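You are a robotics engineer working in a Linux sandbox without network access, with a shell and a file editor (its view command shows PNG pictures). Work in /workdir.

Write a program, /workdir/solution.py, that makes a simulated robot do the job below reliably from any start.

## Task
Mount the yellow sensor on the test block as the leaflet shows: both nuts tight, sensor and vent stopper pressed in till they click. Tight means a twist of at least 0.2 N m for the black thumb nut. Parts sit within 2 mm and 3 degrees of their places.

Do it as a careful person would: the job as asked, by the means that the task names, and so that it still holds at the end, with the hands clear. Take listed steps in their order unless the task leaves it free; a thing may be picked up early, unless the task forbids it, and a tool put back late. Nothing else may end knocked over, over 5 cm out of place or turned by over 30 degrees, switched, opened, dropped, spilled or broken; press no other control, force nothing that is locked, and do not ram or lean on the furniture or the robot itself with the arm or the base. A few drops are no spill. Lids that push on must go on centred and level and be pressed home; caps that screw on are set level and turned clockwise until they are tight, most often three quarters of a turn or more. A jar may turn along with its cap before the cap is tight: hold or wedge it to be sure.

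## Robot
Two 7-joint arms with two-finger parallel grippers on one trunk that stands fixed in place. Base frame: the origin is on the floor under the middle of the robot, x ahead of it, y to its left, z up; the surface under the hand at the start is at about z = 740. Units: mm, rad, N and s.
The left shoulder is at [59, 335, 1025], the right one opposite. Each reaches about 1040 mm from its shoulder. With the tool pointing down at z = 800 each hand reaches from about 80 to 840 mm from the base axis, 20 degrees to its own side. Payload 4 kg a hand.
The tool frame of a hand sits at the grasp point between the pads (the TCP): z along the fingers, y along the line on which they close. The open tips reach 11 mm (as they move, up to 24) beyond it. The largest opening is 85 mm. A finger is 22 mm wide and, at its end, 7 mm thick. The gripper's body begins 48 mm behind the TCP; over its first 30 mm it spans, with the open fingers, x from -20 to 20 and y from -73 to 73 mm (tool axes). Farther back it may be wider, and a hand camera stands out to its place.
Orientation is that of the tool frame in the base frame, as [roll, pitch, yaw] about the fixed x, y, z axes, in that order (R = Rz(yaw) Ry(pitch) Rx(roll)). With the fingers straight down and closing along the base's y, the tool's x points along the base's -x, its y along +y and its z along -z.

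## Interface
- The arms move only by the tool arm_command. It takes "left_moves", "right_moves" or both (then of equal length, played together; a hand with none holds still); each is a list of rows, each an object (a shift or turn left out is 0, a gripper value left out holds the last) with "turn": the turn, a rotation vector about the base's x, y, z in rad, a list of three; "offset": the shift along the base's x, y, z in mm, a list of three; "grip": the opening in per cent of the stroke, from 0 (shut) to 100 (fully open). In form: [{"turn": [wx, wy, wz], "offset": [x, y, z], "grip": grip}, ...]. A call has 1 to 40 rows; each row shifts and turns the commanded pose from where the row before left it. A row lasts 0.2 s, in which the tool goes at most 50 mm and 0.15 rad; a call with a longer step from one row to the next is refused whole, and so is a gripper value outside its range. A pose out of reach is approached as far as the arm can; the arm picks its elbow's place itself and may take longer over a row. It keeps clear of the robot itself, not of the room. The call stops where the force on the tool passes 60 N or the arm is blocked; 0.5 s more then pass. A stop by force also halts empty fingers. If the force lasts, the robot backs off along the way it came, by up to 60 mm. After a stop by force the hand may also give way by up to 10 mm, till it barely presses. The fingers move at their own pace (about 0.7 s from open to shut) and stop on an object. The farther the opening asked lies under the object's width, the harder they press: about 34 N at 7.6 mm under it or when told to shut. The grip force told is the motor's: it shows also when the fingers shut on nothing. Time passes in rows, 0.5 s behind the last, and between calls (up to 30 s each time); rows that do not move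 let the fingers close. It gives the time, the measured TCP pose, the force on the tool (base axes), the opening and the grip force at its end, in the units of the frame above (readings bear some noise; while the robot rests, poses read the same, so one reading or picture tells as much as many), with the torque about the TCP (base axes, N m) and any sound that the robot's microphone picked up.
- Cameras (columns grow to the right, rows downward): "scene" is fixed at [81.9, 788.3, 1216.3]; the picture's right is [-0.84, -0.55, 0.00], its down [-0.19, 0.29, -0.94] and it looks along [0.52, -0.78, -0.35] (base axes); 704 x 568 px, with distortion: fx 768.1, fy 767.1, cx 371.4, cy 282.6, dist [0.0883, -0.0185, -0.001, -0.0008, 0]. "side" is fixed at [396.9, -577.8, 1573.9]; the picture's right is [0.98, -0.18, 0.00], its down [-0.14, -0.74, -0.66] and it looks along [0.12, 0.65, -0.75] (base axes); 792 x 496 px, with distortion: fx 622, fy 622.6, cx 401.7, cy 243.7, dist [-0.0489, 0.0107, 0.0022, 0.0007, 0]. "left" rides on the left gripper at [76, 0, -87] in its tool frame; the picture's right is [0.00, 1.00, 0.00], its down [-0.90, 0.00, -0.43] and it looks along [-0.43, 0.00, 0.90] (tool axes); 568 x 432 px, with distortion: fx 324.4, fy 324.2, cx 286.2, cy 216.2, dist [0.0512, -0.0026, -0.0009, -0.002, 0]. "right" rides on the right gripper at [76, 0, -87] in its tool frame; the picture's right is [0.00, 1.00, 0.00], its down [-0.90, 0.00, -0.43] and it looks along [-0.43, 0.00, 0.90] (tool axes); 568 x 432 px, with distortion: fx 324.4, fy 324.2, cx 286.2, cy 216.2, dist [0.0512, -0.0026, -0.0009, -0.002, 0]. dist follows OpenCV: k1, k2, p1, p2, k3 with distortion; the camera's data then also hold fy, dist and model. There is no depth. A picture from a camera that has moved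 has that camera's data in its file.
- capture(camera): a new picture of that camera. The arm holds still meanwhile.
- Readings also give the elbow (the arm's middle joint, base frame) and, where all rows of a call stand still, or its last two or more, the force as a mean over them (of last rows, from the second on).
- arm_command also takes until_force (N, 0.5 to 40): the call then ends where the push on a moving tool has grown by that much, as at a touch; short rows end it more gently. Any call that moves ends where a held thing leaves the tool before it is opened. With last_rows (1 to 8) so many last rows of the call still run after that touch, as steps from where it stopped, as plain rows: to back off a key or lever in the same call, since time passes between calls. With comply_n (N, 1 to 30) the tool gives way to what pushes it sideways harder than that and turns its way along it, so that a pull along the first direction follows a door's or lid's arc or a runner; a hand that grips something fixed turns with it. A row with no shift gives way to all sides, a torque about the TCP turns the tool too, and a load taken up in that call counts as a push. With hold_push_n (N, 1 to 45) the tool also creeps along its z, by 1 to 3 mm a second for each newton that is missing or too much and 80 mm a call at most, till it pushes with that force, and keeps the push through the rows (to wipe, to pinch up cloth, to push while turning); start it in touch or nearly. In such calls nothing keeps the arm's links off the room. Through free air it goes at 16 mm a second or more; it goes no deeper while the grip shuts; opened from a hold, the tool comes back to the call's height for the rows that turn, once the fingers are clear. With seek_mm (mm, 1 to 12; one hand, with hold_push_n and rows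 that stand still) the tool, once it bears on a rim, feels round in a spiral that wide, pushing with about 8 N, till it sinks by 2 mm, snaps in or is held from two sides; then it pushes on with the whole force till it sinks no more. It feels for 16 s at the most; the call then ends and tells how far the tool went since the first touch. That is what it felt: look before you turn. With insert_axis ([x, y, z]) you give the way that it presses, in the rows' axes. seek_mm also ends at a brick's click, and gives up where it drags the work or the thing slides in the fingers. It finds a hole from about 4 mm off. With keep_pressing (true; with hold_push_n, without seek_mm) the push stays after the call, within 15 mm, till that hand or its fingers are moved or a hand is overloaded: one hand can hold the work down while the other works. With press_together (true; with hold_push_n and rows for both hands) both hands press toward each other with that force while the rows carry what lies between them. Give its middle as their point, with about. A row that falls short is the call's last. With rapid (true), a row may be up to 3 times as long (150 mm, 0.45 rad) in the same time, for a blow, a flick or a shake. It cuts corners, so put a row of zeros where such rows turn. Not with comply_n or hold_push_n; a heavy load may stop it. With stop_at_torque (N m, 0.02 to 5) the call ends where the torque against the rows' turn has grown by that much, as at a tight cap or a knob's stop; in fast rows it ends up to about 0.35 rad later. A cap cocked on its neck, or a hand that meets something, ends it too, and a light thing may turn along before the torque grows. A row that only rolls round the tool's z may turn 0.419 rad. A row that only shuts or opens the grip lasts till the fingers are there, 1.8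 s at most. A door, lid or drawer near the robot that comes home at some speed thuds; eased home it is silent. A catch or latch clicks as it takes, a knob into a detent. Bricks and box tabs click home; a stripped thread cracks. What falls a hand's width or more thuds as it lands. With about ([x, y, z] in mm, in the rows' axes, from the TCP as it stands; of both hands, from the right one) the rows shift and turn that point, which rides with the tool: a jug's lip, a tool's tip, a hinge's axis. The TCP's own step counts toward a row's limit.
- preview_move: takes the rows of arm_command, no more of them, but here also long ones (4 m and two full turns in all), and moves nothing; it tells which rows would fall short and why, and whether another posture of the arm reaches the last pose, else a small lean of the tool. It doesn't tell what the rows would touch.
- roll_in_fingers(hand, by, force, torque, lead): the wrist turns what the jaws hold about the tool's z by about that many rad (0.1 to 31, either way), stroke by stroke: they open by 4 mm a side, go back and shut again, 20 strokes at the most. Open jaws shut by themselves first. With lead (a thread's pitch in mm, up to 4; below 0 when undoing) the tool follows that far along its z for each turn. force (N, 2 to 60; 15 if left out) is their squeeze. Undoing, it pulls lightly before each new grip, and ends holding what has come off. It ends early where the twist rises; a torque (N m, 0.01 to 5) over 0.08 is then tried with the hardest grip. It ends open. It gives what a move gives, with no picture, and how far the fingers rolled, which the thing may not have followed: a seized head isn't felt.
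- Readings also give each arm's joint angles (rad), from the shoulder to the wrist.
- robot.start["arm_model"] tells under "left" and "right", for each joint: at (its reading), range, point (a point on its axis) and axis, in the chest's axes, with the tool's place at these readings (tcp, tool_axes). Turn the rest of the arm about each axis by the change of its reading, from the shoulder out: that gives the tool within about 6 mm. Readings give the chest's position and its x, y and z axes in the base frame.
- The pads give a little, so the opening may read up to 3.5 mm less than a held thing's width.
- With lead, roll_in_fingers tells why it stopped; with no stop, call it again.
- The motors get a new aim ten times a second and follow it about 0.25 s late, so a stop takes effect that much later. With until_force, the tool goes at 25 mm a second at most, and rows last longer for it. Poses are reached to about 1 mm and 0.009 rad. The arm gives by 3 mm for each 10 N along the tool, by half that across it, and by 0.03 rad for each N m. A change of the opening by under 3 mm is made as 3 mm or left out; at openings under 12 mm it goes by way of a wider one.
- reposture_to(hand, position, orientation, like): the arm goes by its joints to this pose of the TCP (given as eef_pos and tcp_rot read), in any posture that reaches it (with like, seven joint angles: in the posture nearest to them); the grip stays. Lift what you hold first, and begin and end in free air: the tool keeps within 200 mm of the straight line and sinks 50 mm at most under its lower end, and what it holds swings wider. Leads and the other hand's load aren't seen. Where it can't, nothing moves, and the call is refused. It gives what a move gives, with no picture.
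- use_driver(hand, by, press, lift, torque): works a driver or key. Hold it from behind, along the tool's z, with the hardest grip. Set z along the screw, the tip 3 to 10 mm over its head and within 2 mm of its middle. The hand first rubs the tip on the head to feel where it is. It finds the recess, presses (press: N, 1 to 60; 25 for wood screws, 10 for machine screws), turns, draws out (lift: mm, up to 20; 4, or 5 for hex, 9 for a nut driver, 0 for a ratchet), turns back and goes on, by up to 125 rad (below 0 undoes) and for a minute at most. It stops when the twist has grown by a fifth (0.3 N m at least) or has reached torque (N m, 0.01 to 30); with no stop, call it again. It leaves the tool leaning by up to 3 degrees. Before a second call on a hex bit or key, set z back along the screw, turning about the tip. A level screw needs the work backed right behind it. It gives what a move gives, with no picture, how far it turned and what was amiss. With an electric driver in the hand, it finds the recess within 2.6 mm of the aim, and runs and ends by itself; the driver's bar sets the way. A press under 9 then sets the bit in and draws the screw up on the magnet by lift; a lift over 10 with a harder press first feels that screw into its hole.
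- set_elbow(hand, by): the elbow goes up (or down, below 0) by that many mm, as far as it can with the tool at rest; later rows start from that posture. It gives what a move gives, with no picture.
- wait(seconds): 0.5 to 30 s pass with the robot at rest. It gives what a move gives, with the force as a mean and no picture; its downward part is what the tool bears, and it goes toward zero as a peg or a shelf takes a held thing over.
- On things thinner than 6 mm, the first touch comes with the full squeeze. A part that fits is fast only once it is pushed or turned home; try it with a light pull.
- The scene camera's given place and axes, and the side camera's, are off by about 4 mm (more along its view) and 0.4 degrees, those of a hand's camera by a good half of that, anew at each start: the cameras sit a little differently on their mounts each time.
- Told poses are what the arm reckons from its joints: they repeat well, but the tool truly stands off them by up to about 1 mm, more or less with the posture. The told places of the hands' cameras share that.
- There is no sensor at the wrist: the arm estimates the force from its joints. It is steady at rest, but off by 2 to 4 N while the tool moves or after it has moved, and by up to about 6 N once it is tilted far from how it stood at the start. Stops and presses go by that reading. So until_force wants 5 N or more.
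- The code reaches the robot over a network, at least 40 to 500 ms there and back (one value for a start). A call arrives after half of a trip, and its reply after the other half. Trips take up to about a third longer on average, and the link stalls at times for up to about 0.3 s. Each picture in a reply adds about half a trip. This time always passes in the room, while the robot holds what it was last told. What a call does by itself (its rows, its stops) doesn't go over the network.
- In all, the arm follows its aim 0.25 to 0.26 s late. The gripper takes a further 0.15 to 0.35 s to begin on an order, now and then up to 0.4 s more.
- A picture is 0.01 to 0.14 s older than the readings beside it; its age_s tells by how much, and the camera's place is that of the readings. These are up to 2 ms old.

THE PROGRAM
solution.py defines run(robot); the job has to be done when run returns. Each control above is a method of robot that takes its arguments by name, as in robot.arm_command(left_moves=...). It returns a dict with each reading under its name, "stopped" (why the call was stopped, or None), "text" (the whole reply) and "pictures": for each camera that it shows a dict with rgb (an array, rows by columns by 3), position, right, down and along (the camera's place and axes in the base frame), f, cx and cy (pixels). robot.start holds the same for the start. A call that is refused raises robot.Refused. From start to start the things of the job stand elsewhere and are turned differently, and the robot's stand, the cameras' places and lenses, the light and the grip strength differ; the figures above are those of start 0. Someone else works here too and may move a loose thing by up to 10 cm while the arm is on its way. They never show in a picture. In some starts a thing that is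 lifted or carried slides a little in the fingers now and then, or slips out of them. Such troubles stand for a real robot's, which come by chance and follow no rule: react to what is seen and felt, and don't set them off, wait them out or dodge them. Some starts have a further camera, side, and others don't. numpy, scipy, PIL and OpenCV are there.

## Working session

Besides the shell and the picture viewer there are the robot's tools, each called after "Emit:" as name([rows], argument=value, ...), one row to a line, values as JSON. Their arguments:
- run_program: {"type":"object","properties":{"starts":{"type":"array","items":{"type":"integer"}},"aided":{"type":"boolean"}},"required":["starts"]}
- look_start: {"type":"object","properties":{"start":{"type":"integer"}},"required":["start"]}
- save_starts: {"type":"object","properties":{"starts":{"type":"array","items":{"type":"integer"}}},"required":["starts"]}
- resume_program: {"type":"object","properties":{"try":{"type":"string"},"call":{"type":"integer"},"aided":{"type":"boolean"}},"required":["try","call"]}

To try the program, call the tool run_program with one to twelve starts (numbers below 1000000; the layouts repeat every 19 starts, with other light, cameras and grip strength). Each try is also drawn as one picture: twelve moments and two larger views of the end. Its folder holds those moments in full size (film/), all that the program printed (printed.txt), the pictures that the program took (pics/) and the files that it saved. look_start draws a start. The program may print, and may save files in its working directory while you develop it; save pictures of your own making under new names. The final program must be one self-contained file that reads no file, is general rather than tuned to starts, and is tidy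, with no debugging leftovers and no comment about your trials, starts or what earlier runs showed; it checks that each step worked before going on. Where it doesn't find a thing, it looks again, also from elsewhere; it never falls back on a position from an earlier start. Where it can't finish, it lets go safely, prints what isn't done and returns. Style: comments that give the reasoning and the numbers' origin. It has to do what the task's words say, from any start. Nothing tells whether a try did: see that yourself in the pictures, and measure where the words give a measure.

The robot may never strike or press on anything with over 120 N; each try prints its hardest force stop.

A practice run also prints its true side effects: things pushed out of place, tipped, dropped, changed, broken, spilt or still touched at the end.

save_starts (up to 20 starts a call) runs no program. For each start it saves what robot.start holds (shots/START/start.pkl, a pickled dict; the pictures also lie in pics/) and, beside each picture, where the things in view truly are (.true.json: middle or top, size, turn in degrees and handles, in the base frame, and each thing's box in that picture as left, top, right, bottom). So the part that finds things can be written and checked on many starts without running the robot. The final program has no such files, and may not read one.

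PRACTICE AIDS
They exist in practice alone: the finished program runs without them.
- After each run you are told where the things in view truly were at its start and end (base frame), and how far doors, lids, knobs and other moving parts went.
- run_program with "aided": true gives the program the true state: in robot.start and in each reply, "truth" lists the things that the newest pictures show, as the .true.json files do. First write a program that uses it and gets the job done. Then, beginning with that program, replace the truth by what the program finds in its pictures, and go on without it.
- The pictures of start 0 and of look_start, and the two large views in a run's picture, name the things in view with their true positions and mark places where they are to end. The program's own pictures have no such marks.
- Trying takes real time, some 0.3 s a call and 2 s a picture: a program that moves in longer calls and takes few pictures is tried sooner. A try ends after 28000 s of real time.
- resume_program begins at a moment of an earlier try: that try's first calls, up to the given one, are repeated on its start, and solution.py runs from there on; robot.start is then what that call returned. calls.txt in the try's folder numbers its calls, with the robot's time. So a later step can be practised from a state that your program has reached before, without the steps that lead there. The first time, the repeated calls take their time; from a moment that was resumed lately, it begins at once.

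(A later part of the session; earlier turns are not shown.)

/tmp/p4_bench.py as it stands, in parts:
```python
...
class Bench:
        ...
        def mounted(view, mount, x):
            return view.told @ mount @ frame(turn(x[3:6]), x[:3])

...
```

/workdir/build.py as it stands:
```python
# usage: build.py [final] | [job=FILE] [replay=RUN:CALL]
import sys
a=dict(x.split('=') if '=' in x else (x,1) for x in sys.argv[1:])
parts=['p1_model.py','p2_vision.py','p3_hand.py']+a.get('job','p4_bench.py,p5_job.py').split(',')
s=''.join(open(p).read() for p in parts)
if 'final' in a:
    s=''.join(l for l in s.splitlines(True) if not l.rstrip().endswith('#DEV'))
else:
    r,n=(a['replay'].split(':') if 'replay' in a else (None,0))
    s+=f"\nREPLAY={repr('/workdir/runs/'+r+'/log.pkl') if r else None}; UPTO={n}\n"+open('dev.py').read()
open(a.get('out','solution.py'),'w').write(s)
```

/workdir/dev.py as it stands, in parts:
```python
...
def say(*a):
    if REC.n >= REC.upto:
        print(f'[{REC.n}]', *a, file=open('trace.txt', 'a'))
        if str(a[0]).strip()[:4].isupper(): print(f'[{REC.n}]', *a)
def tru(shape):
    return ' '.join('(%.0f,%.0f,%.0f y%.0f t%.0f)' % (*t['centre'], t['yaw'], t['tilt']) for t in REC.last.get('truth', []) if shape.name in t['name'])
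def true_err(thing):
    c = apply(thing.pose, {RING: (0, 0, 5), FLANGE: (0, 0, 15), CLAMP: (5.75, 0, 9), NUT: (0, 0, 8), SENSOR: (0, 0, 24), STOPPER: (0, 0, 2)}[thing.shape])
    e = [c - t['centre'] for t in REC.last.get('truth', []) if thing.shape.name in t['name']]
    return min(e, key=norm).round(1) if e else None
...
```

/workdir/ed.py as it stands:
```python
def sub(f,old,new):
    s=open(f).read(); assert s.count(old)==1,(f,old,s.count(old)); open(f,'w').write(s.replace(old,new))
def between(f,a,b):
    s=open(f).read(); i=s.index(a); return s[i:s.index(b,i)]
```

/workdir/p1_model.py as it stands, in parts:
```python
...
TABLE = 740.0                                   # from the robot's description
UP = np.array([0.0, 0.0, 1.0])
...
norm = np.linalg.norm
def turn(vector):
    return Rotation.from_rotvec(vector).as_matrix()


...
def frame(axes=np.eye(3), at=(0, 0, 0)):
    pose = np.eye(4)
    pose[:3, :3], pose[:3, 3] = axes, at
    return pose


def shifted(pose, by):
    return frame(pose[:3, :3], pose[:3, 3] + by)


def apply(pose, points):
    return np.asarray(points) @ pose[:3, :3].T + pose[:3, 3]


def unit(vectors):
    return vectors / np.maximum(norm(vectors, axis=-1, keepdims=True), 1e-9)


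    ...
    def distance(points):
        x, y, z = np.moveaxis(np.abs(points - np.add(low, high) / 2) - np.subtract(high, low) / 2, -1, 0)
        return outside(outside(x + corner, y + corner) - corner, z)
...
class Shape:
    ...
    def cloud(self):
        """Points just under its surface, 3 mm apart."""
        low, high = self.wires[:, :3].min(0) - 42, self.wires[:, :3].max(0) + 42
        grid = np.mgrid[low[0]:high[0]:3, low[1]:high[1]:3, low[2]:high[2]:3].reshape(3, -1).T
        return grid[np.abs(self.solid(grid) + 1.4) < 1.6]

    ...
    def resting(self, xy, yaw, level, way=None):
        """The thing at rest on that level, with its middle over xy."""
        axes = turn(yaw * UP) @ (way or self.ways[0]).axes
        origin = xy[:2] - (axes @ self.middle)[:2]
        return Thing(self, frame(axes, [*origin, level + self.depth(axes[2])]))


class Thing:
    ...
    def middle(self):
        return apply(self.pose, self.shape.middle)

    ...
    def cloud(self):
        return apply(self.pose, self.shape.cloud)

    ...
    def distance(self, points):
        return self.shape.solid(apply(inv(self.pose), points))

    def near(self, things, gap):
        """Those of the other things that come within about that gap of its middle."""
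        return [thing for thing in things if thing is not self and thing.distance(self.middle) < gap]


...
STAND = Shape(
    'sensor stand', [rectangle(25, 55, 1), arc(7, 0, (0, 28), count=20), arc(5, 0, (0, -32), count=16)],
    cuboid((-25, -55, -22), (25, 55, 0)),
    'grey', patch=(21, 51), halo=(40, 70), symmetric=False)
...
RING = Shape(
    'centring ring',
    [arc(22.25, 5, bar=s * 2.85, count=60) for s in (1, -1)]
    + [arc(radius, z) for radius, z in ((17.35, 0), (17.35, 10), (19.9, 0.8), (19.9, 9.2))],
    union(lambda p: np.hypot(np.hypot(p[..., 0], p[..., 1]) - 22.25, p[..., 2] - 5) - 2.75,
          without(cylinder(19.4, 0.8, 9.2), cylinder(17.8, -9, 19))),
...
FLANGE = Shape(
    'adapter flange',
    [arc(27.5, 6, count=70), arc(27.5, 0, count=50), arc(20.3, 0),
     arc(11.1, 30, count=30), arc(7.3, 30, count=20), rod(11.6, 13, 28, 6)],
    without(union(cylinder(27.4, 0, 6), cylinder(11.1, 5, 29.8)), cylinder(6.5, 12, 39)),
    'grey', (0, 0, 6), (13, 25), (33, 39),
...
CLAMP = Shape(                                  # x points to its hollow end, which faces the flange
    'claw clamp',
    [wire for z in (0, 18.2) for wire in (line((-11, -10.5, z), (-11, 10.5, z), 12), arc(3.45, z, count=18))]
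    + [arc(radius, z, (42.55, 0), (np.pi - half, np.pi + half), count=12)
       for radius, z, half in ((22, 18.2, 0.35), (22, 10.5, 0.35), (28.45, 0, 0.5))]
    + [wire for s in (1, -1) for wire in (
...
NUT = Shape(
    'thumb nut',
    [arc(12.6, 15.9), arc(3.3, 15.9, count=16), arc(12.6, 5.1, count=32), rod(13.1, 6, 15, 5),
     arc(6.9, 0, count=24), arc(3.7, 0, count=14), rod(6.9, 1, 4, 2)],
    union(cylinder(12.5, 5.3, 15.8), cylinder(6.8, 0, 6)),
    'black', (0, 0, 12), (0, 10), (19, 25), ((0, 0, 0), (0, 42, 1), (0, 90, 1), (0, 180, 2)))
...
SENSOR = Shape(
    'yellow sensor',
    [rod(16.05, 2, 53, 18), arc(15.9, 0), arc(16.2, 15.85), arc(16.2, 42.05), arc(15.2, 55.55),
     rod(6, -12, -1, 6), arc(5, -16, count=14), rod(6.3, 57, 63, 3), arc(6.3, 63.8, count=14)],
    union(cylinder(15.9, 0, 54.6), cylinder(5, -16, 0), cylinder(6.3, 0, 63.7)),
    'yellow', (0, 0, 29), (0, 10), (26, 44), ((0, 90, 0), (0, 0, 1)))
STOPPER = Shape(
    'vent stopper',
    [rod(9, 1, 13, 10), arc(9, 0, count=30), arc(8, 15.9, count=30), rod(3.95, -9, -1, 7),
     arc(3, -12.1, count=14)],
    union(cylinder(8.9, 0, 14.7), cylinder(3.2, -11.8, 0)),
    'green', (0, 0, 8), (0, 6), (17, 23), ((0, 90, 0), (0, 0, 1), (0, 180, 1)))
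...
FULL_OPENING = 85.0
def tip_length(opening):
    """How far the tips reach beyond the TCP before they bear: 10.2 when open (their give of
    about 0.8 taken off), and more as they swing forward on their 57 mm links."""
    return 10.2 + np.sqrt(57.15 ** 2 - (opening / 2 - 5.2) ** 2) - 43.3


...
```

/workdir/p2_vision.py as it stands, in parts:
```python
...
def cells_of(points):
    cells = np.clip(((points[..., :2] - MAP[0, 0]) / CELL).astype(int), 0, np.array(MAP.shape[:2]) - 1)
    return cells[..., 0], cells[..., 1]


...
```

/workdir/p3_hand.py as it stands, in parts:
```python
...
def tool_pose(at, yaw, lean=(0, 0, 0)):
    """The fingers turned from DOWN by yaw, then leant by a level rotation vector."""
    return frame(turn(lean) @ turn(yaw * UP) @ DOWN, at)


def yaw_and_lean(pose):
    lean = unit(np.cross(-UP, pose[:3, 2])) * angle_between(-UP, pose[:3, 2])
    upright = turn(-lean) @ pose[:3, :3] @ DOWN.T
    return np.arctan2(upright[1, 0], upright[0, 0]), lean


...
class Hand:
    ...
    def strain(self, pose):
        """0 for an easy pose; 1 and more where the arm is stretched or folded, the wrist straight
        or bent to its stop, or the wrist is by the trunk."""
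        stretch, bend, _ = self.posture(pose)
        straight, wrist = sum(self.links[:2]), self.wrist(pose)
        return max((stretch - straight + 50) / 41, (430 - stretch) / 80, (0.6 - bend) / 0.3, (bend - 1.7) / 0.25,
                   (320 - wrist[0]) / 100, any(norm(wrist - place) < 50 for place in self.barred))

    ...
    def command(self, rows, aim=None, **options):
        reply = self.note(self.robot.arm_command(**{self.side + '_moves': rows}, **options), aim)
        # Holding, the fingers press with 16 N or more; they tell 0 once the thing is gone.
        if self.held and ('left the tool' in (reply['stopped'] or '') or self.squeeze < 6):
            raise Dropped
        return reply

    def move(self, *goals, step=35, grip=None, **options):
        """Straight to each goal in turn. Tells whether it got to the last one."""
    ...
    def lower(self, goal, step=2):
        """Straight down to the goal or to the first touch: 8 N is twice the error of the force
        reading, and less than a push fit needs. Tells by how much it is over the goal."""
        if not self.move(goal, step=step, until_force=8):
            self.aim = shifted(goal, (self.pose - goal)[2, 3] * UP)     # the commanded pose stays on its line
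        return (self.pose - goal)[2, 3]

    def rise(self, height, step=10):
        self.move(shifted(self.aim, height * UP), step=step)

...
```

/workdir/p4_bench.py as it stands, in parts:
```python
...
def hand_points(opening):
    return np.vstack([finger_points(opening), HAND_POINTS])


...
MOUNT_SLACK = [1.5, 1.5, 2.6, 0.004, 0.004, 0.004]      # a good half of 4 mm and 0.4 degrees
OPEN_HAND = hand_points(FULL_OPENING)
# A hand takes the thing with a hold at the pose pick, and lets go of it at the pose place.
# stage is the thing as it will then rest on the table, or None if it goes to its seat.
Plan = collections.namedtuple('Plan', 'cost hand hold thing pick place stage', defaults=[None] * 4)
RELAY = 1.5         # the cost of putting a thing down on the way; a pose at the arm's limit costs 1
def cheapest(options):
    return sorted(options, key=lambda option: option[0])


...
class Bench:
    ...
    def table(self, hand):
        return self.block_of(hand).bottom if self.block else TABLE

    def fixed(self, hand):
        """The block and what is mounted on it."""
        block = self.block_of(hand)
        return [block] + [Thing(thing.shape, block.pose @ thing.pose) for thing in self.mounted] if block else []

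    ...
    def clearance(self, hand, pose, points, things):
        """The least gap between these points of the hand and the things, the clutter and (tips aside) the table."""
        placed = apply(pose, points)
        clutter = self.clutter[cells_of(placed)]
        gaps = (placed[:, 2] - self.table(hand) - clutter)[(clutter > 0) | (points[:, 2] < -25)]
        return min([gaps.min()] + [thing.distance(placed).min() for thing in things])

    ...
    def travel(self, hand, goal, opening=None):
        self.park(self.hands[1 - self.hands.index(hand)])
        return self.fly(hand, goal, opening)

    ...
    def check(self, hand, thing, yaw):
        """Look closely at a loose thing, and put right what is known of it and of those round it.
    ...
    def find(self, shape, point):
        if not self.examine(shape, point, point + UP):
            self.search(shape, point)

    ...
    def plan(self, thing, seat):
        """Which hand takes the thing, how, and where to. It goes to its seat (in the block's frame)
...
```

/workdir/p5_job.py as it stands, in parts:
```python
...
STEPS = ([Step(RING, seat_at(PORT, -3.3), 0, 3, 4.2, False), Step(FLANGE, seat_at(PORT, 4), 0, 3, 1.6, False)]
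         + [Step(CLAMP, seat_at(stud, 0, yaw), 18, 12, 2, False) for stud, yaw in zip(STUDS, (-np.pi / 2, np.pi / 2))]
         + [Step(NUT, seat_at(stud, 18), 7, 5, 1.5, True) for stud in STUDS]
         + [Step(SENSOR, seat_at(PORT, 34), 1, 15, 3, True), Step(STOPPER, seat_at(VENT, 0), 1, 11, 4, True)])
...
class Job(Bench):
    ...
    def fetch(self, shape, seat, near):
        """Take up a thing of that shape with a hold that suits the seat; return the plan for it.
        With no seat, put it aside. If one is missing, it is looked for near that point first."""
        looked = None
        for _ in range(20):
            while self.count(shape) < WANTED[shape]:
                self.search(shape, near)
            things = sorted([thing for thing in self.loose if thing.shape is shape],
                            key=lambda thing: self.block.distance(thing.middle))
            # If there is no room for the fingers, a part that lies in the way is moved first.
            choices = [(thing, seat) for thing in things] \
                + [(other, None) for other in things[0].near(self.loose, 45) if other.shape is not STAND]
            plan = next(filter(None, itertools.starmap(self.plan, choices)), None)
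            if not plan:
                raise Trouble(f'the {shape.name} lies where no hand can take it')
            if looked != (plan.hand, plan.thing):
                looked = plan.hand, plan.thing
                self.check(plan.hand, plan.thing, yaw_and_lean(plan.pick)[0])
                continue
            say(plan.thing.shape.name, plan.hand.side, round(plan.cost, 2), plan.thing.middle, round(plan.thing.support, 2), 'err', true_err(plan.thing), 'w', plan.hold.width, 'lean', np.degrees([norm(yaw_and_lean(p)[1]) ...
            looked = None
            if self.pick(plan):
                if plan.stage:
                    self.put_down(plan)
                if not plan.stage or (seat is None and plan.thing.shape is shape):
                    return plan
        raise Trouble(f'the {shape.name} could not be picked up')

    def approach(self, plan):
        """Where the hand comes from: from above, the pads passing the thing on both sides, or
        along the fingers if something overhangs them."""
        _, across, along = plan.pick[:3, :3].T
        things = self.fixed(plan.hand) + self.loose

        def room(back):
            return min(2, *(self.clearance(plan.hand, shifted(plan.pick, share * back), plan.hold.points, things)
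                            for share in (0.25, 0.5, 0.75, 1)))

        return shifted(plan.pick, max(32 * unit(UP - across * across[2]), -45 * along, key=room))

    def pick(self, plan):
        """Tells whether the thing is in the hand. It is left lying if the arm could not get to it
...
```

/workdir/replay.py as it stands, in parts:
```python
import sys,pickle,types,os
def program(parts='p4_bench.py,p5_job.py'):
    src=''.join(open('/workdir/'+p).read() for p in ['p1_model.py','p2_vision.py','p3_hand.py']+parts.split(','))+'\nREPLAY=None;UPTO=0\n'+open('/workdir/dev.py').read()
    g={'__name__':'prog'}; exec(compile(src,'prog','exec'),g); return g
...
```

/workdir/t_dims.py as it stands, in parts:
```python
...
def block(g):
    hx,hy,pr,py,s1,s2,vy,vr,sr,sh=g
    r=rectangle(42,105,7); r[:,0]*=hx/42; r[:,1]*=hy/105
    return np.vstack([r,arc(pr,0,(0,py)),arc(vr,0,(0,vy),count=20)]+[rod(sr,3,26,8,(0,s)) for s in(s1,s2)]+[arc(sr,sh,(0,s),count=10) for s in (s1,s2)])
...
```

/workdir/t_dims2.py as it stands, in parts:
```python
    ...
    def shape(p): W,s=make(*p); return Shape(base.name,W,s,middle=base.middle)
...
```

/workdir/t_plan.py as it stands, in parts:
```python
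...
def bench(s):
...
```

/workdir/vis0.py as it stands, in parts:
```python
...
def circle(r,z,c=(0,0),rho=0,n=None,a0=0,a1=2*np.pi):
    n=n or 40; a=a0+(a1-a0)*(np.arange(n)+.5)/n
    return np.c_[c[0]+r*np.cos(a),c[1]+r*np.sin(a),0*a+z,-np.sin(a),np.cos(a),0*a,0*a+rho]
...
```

```bash
cd /workdir; cat > t_gap.py <<'E'
__name__='x'; exec(open('t_plan.py').read())
for s in map(int,sys.argv[1:]):
    try: b=bench(s); assert b.block
    except Exception as e: print(s,'no stand'); continue
    g=[(round(min(o.distance(t.cloud).min() for o in b.loose+[b.block] if o is not t)-1.4),t.shape.name.split()[1][:4]) for t in b.loose]
    st=[t for t in b.loose if t.shape is STAND][0]
    print(s,s%19,st.middle[:2],len(b.loose),sorted(g)[:4])
E
python3 t_gap.py $(seq 0 18) $(seq 1000 1019)
```

```text
0 0 [770. 240.] 9 [(20, 'sens'), (20, 'stop'), (41, 'ring'), (50, 'flan')]
1 1 [770. 190.] 9 [(2, 'stop'), (3, 'sens'), (21, 'nut'), (29, 'flan')]
2 2 [720.  90.] 9 [(24, 'ring'), (24, 'stan'), (33, 'clam'), (34, 'nut')]
3 3 [720. 240.] 9 [(16, 'sens'), (20, 'clam'), (31, 'clam'), (32, 'nut')]
4 4 [720. 190.] 9 [(4, 'stop'), (5, 'stan'), (8, 'flan'), (23, 'clam')]
5 5 [770. 140.] 9 [(29, 'clam'), (32, 'ring'), (35, 'flan'), (37, 'clam')]
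6 6 [770.  90.] 9 [(18, 'stan'), (19, 'clam'), (20, 'stop'), (32, 'ring')]
7 7 [720. -10.] 9 [(3, 'nut'), (32, 'sens'), (32, 'stan'), (40, 'stop')]
8 8 [720.  40.] 9 [(5, 'ring'), (24, 'nut'), (28, 'clam'), (36, 'stan')]
9 9 [720. 140.] 9 [(15, 'clam'), (38, 'nut'), (39, 'clam'), (50, 'nut')]
10 10 [695. 215.] 9 [(-4, 'sens'), (7, 'stan'), (10, 'stop'), (15, 'flan')]
11 11 [720. 140.] 9 [(9, 'stan'), (9, 'stop'), (35, 'nut'), (42, 'sens')]
12 12 [720. 190.] 9 [(15, 'stop'), (31, 'nut'), (47, 'nut'), (58, 'clam')]
13 13 [770.  90.] 9 [(7, 'stop'), (17, 'nut'), (29, 'stan'), (30, 'flan')]
14 14 [720.  40.] 9 [(14, 'clam'), (39, 'stop'), (40, 'stan'), (42, 'nut')]
15 15 [720. 190.] 9 [(30, 'nut'), (30, 'nut'), (37, 'stan'), (38, 'ring')]
16 16 [720. 190.] 9 [(-3, 'flan'), (0, 'stop'), (37, 'stan'), (49, 'clam')]
17 17 [815. 194.] 9 [(11, 'ring'), (13, 'flan'), (29, 'sens'), (30, 'clam')]
18 18 [770. 190.] 9 [(16, 'stop'), (41, 'nut'), (46, 'ring'), (49, 'clam')]
1000 no stand
1001 13 [770.  90.] 9 [(7, 'stop'), (17, 'nut'), (29, 'stan'), (30, 'flan')]
1002 14 [720.  40.] 9 [(14, 'clam'), (39, 'stop'), (40, 'stan'), (42, 'nut')]
1003 15 [720. 190.] 9 [(30, 'nut'), (30, 'nut'), (37, 'stan'), (38, 'ring')]
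1004 16 [720. 190.] 9 [(-3, 'flan'), (0, 'stop'), (37, 'stan'), (48, 'clam')]
1005 17 [820. 190.] 9 [(8, 'flan'), (17, 'ring'), (30, 'clam'), (32, 'nut')]
1006 18 [770. 190.] 9 [(17, 'stop'), (41, 'nut'), (46, 'ring'), (48, 'clam')]
1007 no stand
1008 1 [770. 190.] 9 [(2, 'stop'), (3, 'sens'), (21, 'nut'), (29, 'flan')]
1009 2 [720.  90.] 9 [(24, 'ring'), (24, 'stan'), (33, 'clam'), (34, 'nut')]
1010 no stand
1011 no stand
1012 5 [770. 140.] 9 [(29, 'clam'), (32, 'ring'), (35, 'flan'), (37, 'clam')]
1013 6 [770.  90.] 9 [(18, 'clam'), (19, 'stan'), (21, 'stop'), (32, 'ring')]
1014 7 [720. -10.] 9 [(3, 'nut'), (32, 'sens'), (32, 'stan'), (40, 'stop')]
1015 8 [720.  40.] 9 [(5, 'ring'), (24, 'nut'), (28, 'clam'), (36, 'stan')]
1016 9 [720. 140.] 9 [(15, 'clam'), (38, 'nut'), (39, 'clam'), (50, 'nut')]
1017 10 [693. 216.] 9 [(-4, 'sens'), (0, 'stan'), (3, 'stop'), (13, 'flan')]
1018 11 [720. 140.] 9 [(10, 'stan'), (10, 'stop'), (35, 'nut'), (41, 'sens')]
1019 12 [720. 190.] 9 [(15, 'stop'), (31, 'nut'), (47, 'nut'), (58, 'clam')]
```

```bash
cd /workdir; cat > t_tight.py <<'E'
__name__='x'; exec(open('t_plan.py').read())
def case(i,seed,way=0):
    rng=np.random.default_rng(seed*10+i); st=STEPS[i]
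    b=bench(int(rng.choice([0,2,3,5,7,9,14,18])))
    for q in STEPS[:i]:
        c=[t for t in b.loose if t.shape is q.shape]
        if c: b.loose.remove(c[0])
        b.mounted.append(Thing(q.shape,q.seat))
    b.loose=[t for t in b.loose if t.shape is not st.shape]
    big=[b.block]+[t for t in b.loose if t.shape is STAND]
    while True:
        xy=b.block.middle[:2]+rng.uniform((-110,-190),(200,230))
        th=st.shape.resting(xy,rng.uniform(0,6.3),740,st.shape.ways[way])
        if min(o.distance(th.middle) for o in big)>60: continue
        g=min(o.distance(th.cloud).min() for o in big)-0.3
        if 0<g<5 and min([9]+[o.distance(th.cloud).min() for o in b.loose if o not in big])>1: break
    b.loose.append(th)
    return b,th,shifted(st.seat,st.proud*UP)
if sys.argv[0]=='t_tight.py':
  for i in map(int,sys.argv[1:]):
    out=[];t0=time.time()
    for seed in range(30):
        b,th,seat=case(i,seed)
        if not b.plan(th,seat): out.append((seed,*(th.middle-b.block.middle)[:2].round().tolist()))
    print(STEPS[i].shape.name,len(out),out,f'{time.time()-t0:.0f}s',flush=True)
E
python3 t_tight.py 0 1 3 & python3 t_tight.py 5 6 7; wait
```

```text
centring ring 0 [] 15s
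adapter flange 0 [] 6s
claw clamp 2 [(3, 73.0, -39.0), (8, 187.0, 136.0)] 23s
thumb nut 0 [] 70s
yellow sensor 0 [] 17s
vent stopper 4 [(3, 135.0, 56.0), (11, 64.0, -29.0), (22, 136.0, 58.0), (27, -63.0, 15.0)] 33s
```

```bash
cd /workdir; python3 - <<'E'
from ed import *
sub('p4_bench.py',"""OPEN_HAND = hand_points(FULL_OPENING)
# A hand takes the thing with a hold at the pose pick, and lets go of it at the pose place.
# stage is the thing as it will then rest on the table, or None if it goes to its seat.
""","""OPEN_HAND, SHUT_HAND = hand_points(FULL_OPENING), hand_points(0)
# A hand takes the thing with a hold at the pose pick, and lets go of it at the pose place.
# stage is the thing as it will then rest on the table, or None if it goes to its seat.
# With no hold, the shut fingers go from the one pose to the other and push the thing along.
""")
open('p4_bench.py','a').write('''
    def shove_for(self, thing):
        """A plan to push a thing that no hand can take to where it has more room, or None.
        The tips pass 2 over the table or over the block's foot plate, which is 8 high."""
        others = thing.near(self.fixed(self.hands[0]) + self.loose, 250)
        plans = []
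        for angle in np.arange(24) * np.pi / 12 if others and thing.bottom < TABLE + 12 else ():
            forward, aside, _ = turn(angle * UP).T
            gaps = [min(other.distance(thing.cloud + way * forward).min() for other in others) for way in range(0, 81, 10)]
            # 20 mm of room will do for a finger.
            gain, steps = max((min(gaps[k], 20) - gaps[0] - k / 2, k) for k in range(2, 9) if k == 2 or min(gaps[:k]) > gaps[0] - 1)
            if gain < 2 or min(gaps[:3]) < gaps[0] - 1 or self.clutter[cells_of(thing.cloud + 10 * steps * forward)].any():
                continue
            for hand, spin, height, offset in itertools.product(self.hands, range(4), (2, 10), (0, 4, -4)):
                at = (*(thing.middle + offset * aside)[:2], self.table(hand) + height + tip_length(0))
                pose = tool_pose(at, angle + spin * np.pi / 2)
                behind = np.arange(0, 70)[:, None] * forward
                touch = thing.distance(apply(pose, SHUT_HAND[SHUT_HAND[:, 2] > 0]) - behind[:, None]).min(1) < -1
                if touch.any() and hand.strain(pose) < 1:
                    start = shifted(pose, -behind[touch][-1] - 6 * forward)
                    way = [shifted(start, (5 + 10 * steps) * share * forward) for share in np.linspace(0, 1, 6)]
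                    gap = min(self.clearance(hand, pose, SHUT_HAND, others) for pose in way)
                    if gap > 1.5:
                        cost = -gain + 10 * hand.strain(pose) ** 2 + abs(offset) + spin % 2 + 2 * max(5 - gap, 0)
                        plans.append(Plan(cost, hand, None, thing, start, way[-1]))
        return cheapest(plans)[0] if plans else None
''')
E
cat > t_shove.py <<'E'
__name__='x'; exec(open('t_tight.py').read())
def go(b,th,seat):
    o=''
    for k in range(4):
        if b.plan(th,seat): return o+' OK'
        t0=time.time(); p=b.shove_for(th)
        if not p: return o+' NONE'
        d=(p.place-p.pick)[:3,3]; o+=f' {p.hand.side[0]} c{p.cost:.0f} {d[:2].round()} z{p.pick[2,3]-763.8:.0f} {time.time()-t0:.1f}s'
        th.pose=shifted(th.pose,d-5*unit(d))
    return o+' LOOP'
if sys.argv[0]=='t_shove.py':
  for i,seed in ((3,3),(3,8),(7,3),(7,11),(7,22),(7,27)):
    b,th,seat=case(i,seed); print(th.shape.name,(th.middle-b.block.middle)[:2].round(),go(b,th,seat))
  b=bench(16)
  for st in STEPS[:-1]:
    c=[t for t in b.loose if t.shape is st.shape]
    if c: b.loose.remove(c[0])
    b.mounted.append(Thing(st.shape,st.seat))
  th=[t for t in b.loose if t.shape is STOPPER][0]; p=b.shove_for(th); print(p.cost,th.middle,p.pick[:3,3],p.place[:3,3])
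E
python3 t_shove.py
```

```text
claw clamp [ 73. -39.]  NONE
claw clamp [187. 136.]  NONE
vent stopper [135.  56.]  NONE
vent stopper [ 64. -29.]  NONE
vent stopper [136.  58.]  NONE
vent stopper [-63.  15.]  NONE
-10.694355177765917 [515.66 168.48 749.  ] [511.66 143.48 765.81] [511.66 208.48 765.81]
```

```bash
cd /workdir; cat > t_draw.py <<'E'
__name__='x'; exec(open('t_tight.py').read())
def top(b,th,plan=None):
    S=2; c=th.middle[:2]; g=np.stack(np.meshgrid(np.arange(-90,90,1/S),np.arange(-90,90,1/S),indexing='ij'),-1)+c
    H=np.zeros(g.shape[:2]); me=H>0
    for z in range(741,880,3):
        P=np.dstack([g,np.full(g.shape[:2],z)])
        for t in th.near(b.fixed(b.hands[0])+b.loose,140)+[th]:
            if z<t.cloud[:,2].max()+2:
                m=t.distance(P)<0; H[m]=z-738
                if t is th: me|=m
    im=cv2.cvtColor(np.clip(H*2.5+40*(H>0),0,255).astype(np.uint8),cv2.COLOR_GRAY2BGR); im[me,1]=200
    if plan:
        for pose,col in ((plan.pick,(0,0,255)),(plan.place,(255,0,0))):
            for p in apply(pose,SHUT_HAND[SHUT_HAND[:,2]>10]): cv2.circle(im,(int((p[1]-c[1]+90)*S),int((p[0]-c[0]+90)*S)),1,col,-1)
    return im[::-1,::-1]
if sys.argv[0]=='t_draw.py':
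  ims=[]
  for i,seed in ((3,3),(3,8),(7,3),(7,11),(7,22),(7,27)):
    b,th,seat=case(i,seed); ims.append(top(b,th,b.shove_for(th)))
  cv2.imwrite('v/a.png',np.vstack([np.hstack(ims[:3]),np.hstack(ims[3:])]))
E
python3 t_draw.py
```

```text
(no output)
```

View /workdir/v/a.png

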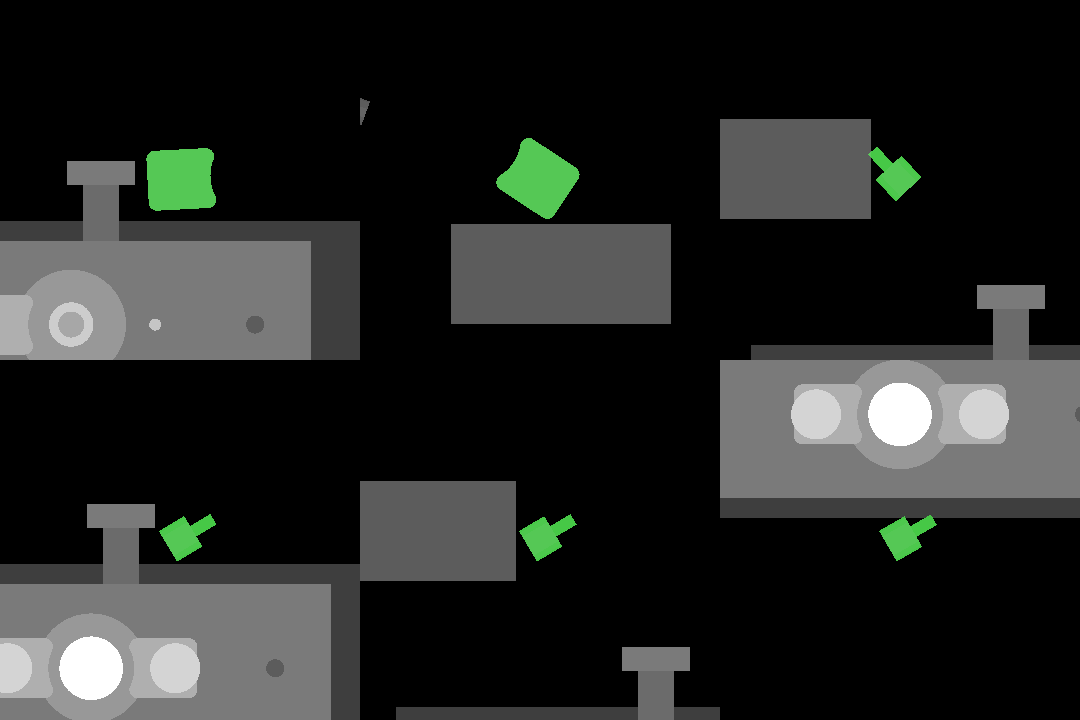

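```bash
cd /workdir; python3 - <<'E'
from ed import *
sub('p4_bench.py',"# With no hold, the shut fingers go from the one pose to the other and push the thing along.","# With no hold, the shut fingers bear on the thing's top and drag it from the one pose to the other.")
s=open('p4_bench.py').read(); s=s[:s.index("\n    def shove_for")]
s+='''
    def drag_for(self, thing):
        """A plan to drag a thing that no hand can take toward more room, or None. A thing that rolls
        lags by half of the way: with 16 mm along the tips' width of 22, it stays under them."""
        others, cloud = thing.near(self.fixed(self.hands[0]) + self.loose, 250), thing.cloud
        top = cloud[cloud[:, 2] > cloud[:, 2].max() - 2.5].mean(0) + 1.5 * UP
        plans = []
        for angle in np.arange(24) * np.pi / 12 if others and thing.bottom < TABLE + 12 else ():
            forward, aside, _ = turn(angle * UP).T
            now, halfway, then = (min(other.distance(cloud + way * forward).min() for other in others)
                                  for way in (0, 8, 16))
            if halfway < now or then < now + 3:
                continue
            for hand, spin, lean, offset in itertools.product(self.hands, (0, np.pi), (0, 0.13, 0.26), (0, 4, -4)):
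                outward = np.cross(unit((top - hand.shoulder) * (1, 1, 0)), UP)
                start = tool_pose(top + offset * aside, angle + spin, lean * outward) @ frame(at=-tip_length(0) * Z)
                end = shifted(start, 16 * forward)
                strain = max(hand.strain(start), hand.strain(shifted(end, 40 * UP)))
                gap = min(self.clearance(hand, pose, SHUT_HAND, others) for pose in (start, end)) if strain < 1 else 0
                if gap > 1:
                    cost = (now - then) / 10 + strain ** 2 + 2 * lean + abs(offset) / 15 + max(6 - gap, 0) ** 2 / 20
                    plans.append(Plan(cost, hand, None, thing, start, end))
        return cheapest(plans)[0] if plans else None
'''
open('p4_bench.py','w').write(s)
sub('p5_job.py',"""            plan = next(filter(None, itertools.starmap(self.plan, choices)), None)
""","""            plan = next(filter(None, itertools.starmap(self.plan, choices)), None) or self.drag_for(things[0])
""")
sub('p5_job.py',"""            # If there is no room for the fingers, a part that lies in the way is moved first.
""","""            # If there is no room for the fingers, a part that lies in the way is moved first, or else the thing.
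""")
sub('p5_job.py',"""            say(plan.thing.shape.name, plan.hand.side, round(plan.cost, 2), plan.thing.middle, round(plan.thing.support, 2), 'err', true_err(plan.thing), 'w', plan.hold.width,""","""            say(plan.thing.shape.name, plan.hand.side, round(plan.cost, 2), plan.thing.middle, round(plan.thing.support, 2), 'err', true_err(plan.thing), 'w', plan.hold and plan.hold.width,""")
sub('p5_job.py',"""            if self.pick(plan):
                if plan.stage:""","""            if not plan.hold:
                self.drag(plan)
            elif self.pick(plan):
                if plan.stage:""")
sub('p5_job.py',"""    def approach(self, plan):""","""    def drag(self, plan):
        \"\"\"Bear on the thing with the shut fingers, draw it along, and see where it has got to.\"\"\"
        hand, thing, way = plan.hand, plan.thing, (plan.place - plan.pick)[:3, 3]
        if self.travel(hand, shifted(plan.pick, 25 * UP), 0):
            hand.move(shifted(plan.pick, 6 * UP), step=10)
            hand.lower(shifted(plan.pick, -5 * UP), step=1)
            say('  DRAG', (hand.pose - plan.pick)[:3, 3], hand.force, way, tru(thing.shape))  #DEV
            hand.move(shifted(hand.aim, way), step=2)
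            say('  DRAG', (hand.pose - plan.pick)[:3, 3], hand.force, tru(thing.shape))  #DEV
            hand.rise(30, step=4)
            say('  DRAG', tru(thing.shape))  #DEV
        self.loose.remove(thing)
        self.find(thing.shape, thing.middle + 0.7 * way)

    def approach(self, plan):""")
E
cat > t_shove.py <<'E'
__name__='x'; exec(open('t_tight.py').read())
def go(b,th,seat):
    o=''
    for k in range(5):
        if b.plan(th,seat): return o+' OK'
        t0=time.time(); p=b.drag_for(th)
        if not p: return o+' NONE'
        d=(p.place-p.pick)[:3,3]; o+=f' {p.hand.side[0]} c{p.cost:.1f} {d[:2].round()} z{p.pick[2,3]-763.8:.0f} lean{norm(yaw_and_lean(p.pick)[1]):.2f} {time.time()-t0:.1f}s'
        th.pose=shifted(th.pose,d*(0.5 if th.shape.lying else 1))
    return o+' LOOP'
if sys.argv[0]=='t_shove.py':
  for i,seed in ((3,3),(3,8),(7,3),(7,11),(7,22),(7,27)):
    b,th,seat=case(i,seed); print(th.shape.name,th.middle[:2].round(),go(b,th,seat))
  b=bench(16)
  for st in STEPS[:-1]:
    c=[t for t in b.loose if t.shape is st.shape]
    if c: b.loose.remove(c[0])
    b.mounted.append(Thing(st.shape,st.seat))
  th=[t for t in b.loose if t.shape is STOPPER][0]; p=b.drag_for(th); print(p.cost,th.middle,p.pick[:3,3],p.place[:3,3])
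E
python3 t_shove.py
```

```text
claw clamp [703.  26.]  l c-0.7 [ 11. -11.] z19 lean0.13 0.4s OK
claw clamp [767. 151.]  l c-1.1 [16.  0.] z19 lean0.26 0.3s OK
vent stopper [715.  21.]  l c-0.3 [  0. -16.] z19 lean0.13 0.9s OK
vent stopper [644. -64.]  r c-0.6 [ 11. -11.] z19 lean0.00 0.5s OK
vent stopper [766.  73.]  l c-0.4 [  0. -16.] z19 lean0.26 0.4s OK
vent stopper [567. 130.]  l c-1.1 [-16.   0.] z19 lean0.13 0.9s OK
-1.5616003406382533 [515.66 168.48 749.  ] [516.48 170.41 783.26] [500.48 170.41 783.26]
```

```bash
cd /workdir; cat > x_drag.py <<'E'

def assemble(self):
    for shape in (STOPPER, STOPPER, SENSOR, NUT, CLAMP, FLANGE, RING):
        thing = [t for t in self.loose if t.shape is shape][0]
        plan = self.drag_for(thing)
        if not plan: say('NOPLAN', shape.name); continue
        self.check(plan.hand, thing, yaw_and_lean(plan.pick)[0])
        plan = self.drag_for(thing)
        say('TEST', shape.name, plan.hand.side, round(plan.cost, 2), 'lean', round(norm(yaw_and_lean(plan.pick)[1]), 2), tru(shape))
        self.drag(plan)
Job.assemble = assemble
E
python3 build.py job=p4_bench.py,p5_job.py,x_drag.py
```

```text
(no output)
```

Emit:
run_program(starts=[54,1], aided=true)

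```text
start 54: the program ran to its end; ended at 474 s after 203 calls; force stops 0; side effects: none; picture: runs/056_start54/film.png
truly, at the start (base frame, mm): centring ring middle [688.0, 396.0, 745.0], turned -123.0 degrees; adapter flange middle [687.0, 70.0, 755.0], turned 89.0 degrees; claw clamp middle [672.0, -293.0, 749.0], turned -73.0 degrees; claw clamp middle [468.0, -232.0, 749.0], turned 26.0 degrees; black thumb nut middle [657.0, -214.0, 748.0], turned -21.0 degrees; black thumb nut middle [678.0, -113.0, 748.0], turned 174.0 degrees; yellow sensor middle [376.0, 277.0, 756.0], turned -17.0 degrees; vent stopper middle [518.0, 174.0, 749.0], turned -113.0 degrees
truly, at the end (base frame, mm): centring ring middle [684.0, 405.0, 745.0], turned -125.0 degrees; adapter flange middle [688.0, 70.0, 755.0], turned 89.0 degrees; claw clamp middle [672.0, -293.0, 749.0], turned -73.0 degrees; claw clamp middle [467.0, -233.0, 749.0], turned 26.0 degrees; black thumb nut middle [657.0, -214.0, 748.0], turned -21.0 degrees; black thumb nut middle [691.0, -124.0, 748.0], turned 174.0 degrees; yellow sensor middle [375.0, 279.0, 756.0], turned 72.0 degrees; vent stopper middle [502.0, 176.0, 749.0], turned 161.0 degrees; silver end plate middle [430.0, -610.0, 755.0], turned -90.0 degrees; red scrap tray middle [610.0, 560.0, 754.0], turned -90.0 degrees; black middle plate middle [430.0, -730.0, 745.0], turned -90.0 degrees; thin stator middle [530.0, -730.0, 749.0], turned -90.0 degrees; thick stator middle [630.0, -730.0, 753.0], turned -90.0 degrees
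[63] TEST vent stopper left -1.55 lean 0.0 (518,174,749 y-113 t91)
[69]   DRAG [ 0.74 -0.47 -2.42] [1.7 0.3 9.9] [-16.   0.   0.] (519,174,749 y-41 t91)
[72]   DRAG [-14.76  -0.57  -2.42] [ 0.9  6.5 10.1] (511,176,749 y161 t91)
[75]   DRAG (511,175,749 y161 t91)
[87] TEST vent stopper left -1.6 lean 0.0 (511,175,749 y161 t91)
[93]   DRAG [ 1.25 -0.95 -2.2 ] [-0.9 -0.9  9.9] [-16.   0.   0.] (512,175,749 y162 t91)
[96]   DRAG [-17.35   0.95  -2.4 ] [0.9 5.9 9.4] (503,176,749 y161 t91)
[99]   DRAG (502,176,749 y161 t91)
[113] TEST yellow sensor right -1.4 lean 0.0 (376,277,756 y-17 t90)
[119]   DRAG [1.08 1.93 0.91] [-1.  -0.6  1.2] [-13.86   8.     0.  ] (376,277,756 y71 t90)
[122]   DRAG [-14.02   7.33   0.61] [0.6 1.1 0.9] (375,279,756 y72 t90)
[123]   DRAG (375,279,756 y72 t90)
[136] TEST thumb nut right -1.55 lean 0.0 (657,-214,748 y-21 t0) (678,-113,748 y174 t0)
[142]   DRAG [ 0.29  0.4  -1.3 ] [-3.2 -2.  11.4] [13.86 -8.    0.  ] (657,-214,748 y-21 t0) (678,-113,748 y174 t0)
[145]   DRAG [14.59 -7.3  -1.2 ] [-3.2  3.5  9.6] (657,-214,748 y-21 t0) (693,-120,748 y174 t0)
[148]   DRAG (657,-214,748 y-21 t0) (691,-124,748 y174 t0)
[157] TEST claw clamp right -1.32 lean 0.0 (672,-293,749 y-73 t0) (468,-232,749 y26 t0)
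[161]   DRAG [ 0.36  0.67 -2.24] [-0.5 -0.6  1.3] [-11.31 -11.31   0.  ] (672,-293,749 y-73 t0) (468,-232,749 y26 t0)
[162]   DRAG [-11.44 -11.53  -2.34] [-0.3 -0.1  0. ] (672,-293,749 y-73 t0) (467,-233,749 y26 t0)
[163]   DRAG (672,-293,749 y-73 t0) (467,-233,749 y26 t0)
[174] TEST adapter flange left -1.34 lean 0.13 (687,70,755 y89 t0)
[178]   DRAG [-0.15  0.59  2.72] [-1.5  0.5  0.7] [16.  0.  0.] (687,70,755 y89 t0)
[179]   DRAG [16.55  0.59  2.62] [-0.9  0.9  0.5] (688,70,755 y89 t0)
[180]   DRAG (688,70,755 y89 t0)
[189] TEST centring ring left -1.6 lean 0.0 (688,396,745 y-123 t0)
[193]   DRAG [-0.35 -0.3  -5.83] [-1.   0.1  0. ] [ 0. 16.  0.] (687,396,745 y-123 t0)
[194]   DRAG [-0.65 16.3  -5.13] [-0.7  0.8  1.1] (684,404,745 y-125 t0)
[195]   DRAG (684,405,745 y-125 t0)
cpu 133 calls 203

start 1: the program ran to its end; ended at 453 s after 192 calls; force stops 0; side effects: none; picture: runs/056_start1/film.png
truly, at the start (base frame, mm): centring ring middle [598.0, 299.0, 745.0], turned 165.0 degrees; adapter flange middle [521.0, 110.0, 755.0], turned 71.0 degrees; claw clamp middle [790.0, -56.0, 749.0], turned 123.0 degrees; claw clamp middle [536.0, -226.0, 749.0], turned -44.0 degrees; black thumb nut middle [544.0, 19.0, 748.0], turned 21.0 degrees; black thumb nut middle [704.0, -222.0, 748.0], turned -175.0 degrees; yellow sensor middle [684.0, 323.0, 756.0], turned 61.0 degrees; vent stopper middle [674.0, 360.0, 749.0], turned 86.0 degrees; red scrap tray middle [660.0, 560.0, 754.0], turned -90.0 degrees
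truly, at the end (base frame, mm): centring ring middle [586.0, 289.0, 745.0], turned 162.0 degrees; adapter flange middle [521.0, 111.0, 755.0], turned 71.0 degrees; claw clamp middle [805.0, -62.0, 749.0], turned 123.0 degrees; claw clamp middle [536.0, -226.0, 749.0], turned -44.0 degrees; black thumb nut middle [522.0, 20.0, 748.0], turned 21.0 degrees; black thumb nut middle [704.0, -222.0, 748.0], turned -175.0 degrees; yellow sensor middle [681.0, 317.0, 756.0], turned 61.0 degrees; vent stopper middle [674.0, 378.0, 749.0], turned -92.0 degrees; silver end plate middle [480.0, -610.0, 755.0], turned -90.0 degrees; black middle plate middle [480.0, -730.0, 745.0], turned -90.0 degrees; red scrap tray middle [660.0, 560.0, 754.0], turned -90.0 degrees; thin stator middle [580.0, -730.0, 749.0], turned -90.0 degrees
[58] TEST vent stopper left -0.94 lean 0.0 (674,360,749 y86 t91)
[64]   DRAG [ 0.7  -0.58 -2.06] [-3.9 -1.  10.8] [-4.14 15.45  0.  ] (674,361,749 y88 t89)
[67]   DRAG [-4.2  15.32 -1.76] [4.2 0.5 8. ] (674,369,749 y69 t93)
[70]   DRAG (674,369,749 y79 t91)
[82] TEST vent stopper left -1.58 lean 0.0 (674,369,749 y79 t91)
[88]   DRAG [ 0.91  0.04 -2.33] [-0.9  0.7  8.4] [ 0. 16.  0.] (674,369,749 y91 t89)
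[89]   DRAG [ 1.11 16.34 -2.03] [0.2 0.1 9.4] (674,377,749 y-92 t91)
[92]   DRAG (674,378,749 y-92 t91)
[106] TEST yellow sensor left -0.76 lean 0.0 (679,315,756 y61 t90)
[110]   DRAG [0.08 0.58 1.15] [ 0.2 -0.4  1.8] [13.86 -8.    0.  ] (680,316,756 y61 t90)
[111]   DRAG [13.28 -7.82  1.15] [-0.2  0.2  0.5] (681,317,756 y61 t90)
[112]   DRAG (681,317,756 y61 t90)
[121] TEST thumb nut left -1.6 lean 0.0 (544,19,748 y21 t0) (704,-222,748 y-175 t0)
[127]   DRAG [ 0.13  0.16 -0.47] [-3.7  2.9 15.8] [-16.   0.   0.] (544,19,748 y21 t0) (704,-222,748 y-175 t0)
[130]   DRAG [-15.47  -0.64  -0.27] [ 5.   0.1 12.3] (529,18,748 y21 t0) (704,-222,748 y-175 t0)
[133]   DRAG (522,20,748 y21 t0) (704,-222,748 y-175 t0)
[144] TEST claw clamp right -0.52 lean 0.26 (790,-56,749 y123 t0) (536,-226,749 y-44 t0)
[150]   DRAG [0.37 1.32 1.35] [-4.3 -1.1 14.8] [15.45 -4.14  0.  ] (791,-56,749 y123 t0) (536,-226,749 y-44 t0)
[151]   DRAG [14.97 -2.68  1.15] [-5.  -0.2 13.2] (806,-60,749 y123 t0) (536,-226,749 y-44 t0)
[152]   DRAG (805,-62,749 y123 t0) (536,-226,749 y-44 t0)
[163] TEST adapter flange left -1.6 lean 0.0 (521,110,755 y71 t0)
[167]   DRAG [ 0.27 -0.16  0.99] [-0.4  0.1  2.2] [-16.   0.   0.] (521,110,755 y71 t0)
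[168]   DRAG [-15.63   0.04   1.39] [0.6 0.2 1.5] (521,111,755 y71 t0)
[169]   DRAG (521,111,755 y71 t0)
[178] TEST centring ring left -1.54 lean 0.0 (598,299,745 y165 t0)
[182]   DRAG [-0.11  0.7  -5.55] [-0.5 -0.6  2.4] [-13.86  -8.     0.  ] (598,299,745 y165 t0)
[183]   DRAG [-12.81  -7.9   -4.25] [0.6 1.  0.8] (586,289,745 y162 t0)
[184]   DRAG (586,289,745 y162 t0)
cpu 117 calls 192
```

```bash
cd /workdir; python3 - <<'E'
from ed import *
s=open('p5_job.py').read()
a=s.index("    def drag(self, plan):"); b=s.index("    def approach(self, plan):")
s=s[:a]+'''    def drag(self, plan):
        """Bear on the thing with the shut fingers, draw it along, and see where it has got to.
        Their pads grip better than the table does; 8 N is twice the error of the force reading."""
        hand, thing, way = plan.hand, plan.thing, (plan.place - plan.pick)[:3, 3]
        if self.travel(hand, shifted(plan.pick, 25 * UP), 0):
            hand.move(shifted(plan.pick, 4 * UP), step=10)
            hand.command([{}] * 5 + [{'offset': (way / 8).tolist()}] * 8, hold_push_n=8)
            say('  DRAG', (hand.pose - plan.pick)[:3, 3], hand.force, way, tru(thing.shape))  #DEV
            hand.rise(30, step=4)
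            say('  DRAG', tru(thing.shape))  #DEV
        self.loose.remove(thing)
        self.find(thing.shape, thing.middle + 0.7 * way)

'''+s[b:]
open('p5_job.py','w').write(s)
E
python3 build.py job=p4_bench.py,p5_job.py,x_drag.py
```

```text
(no output)
```

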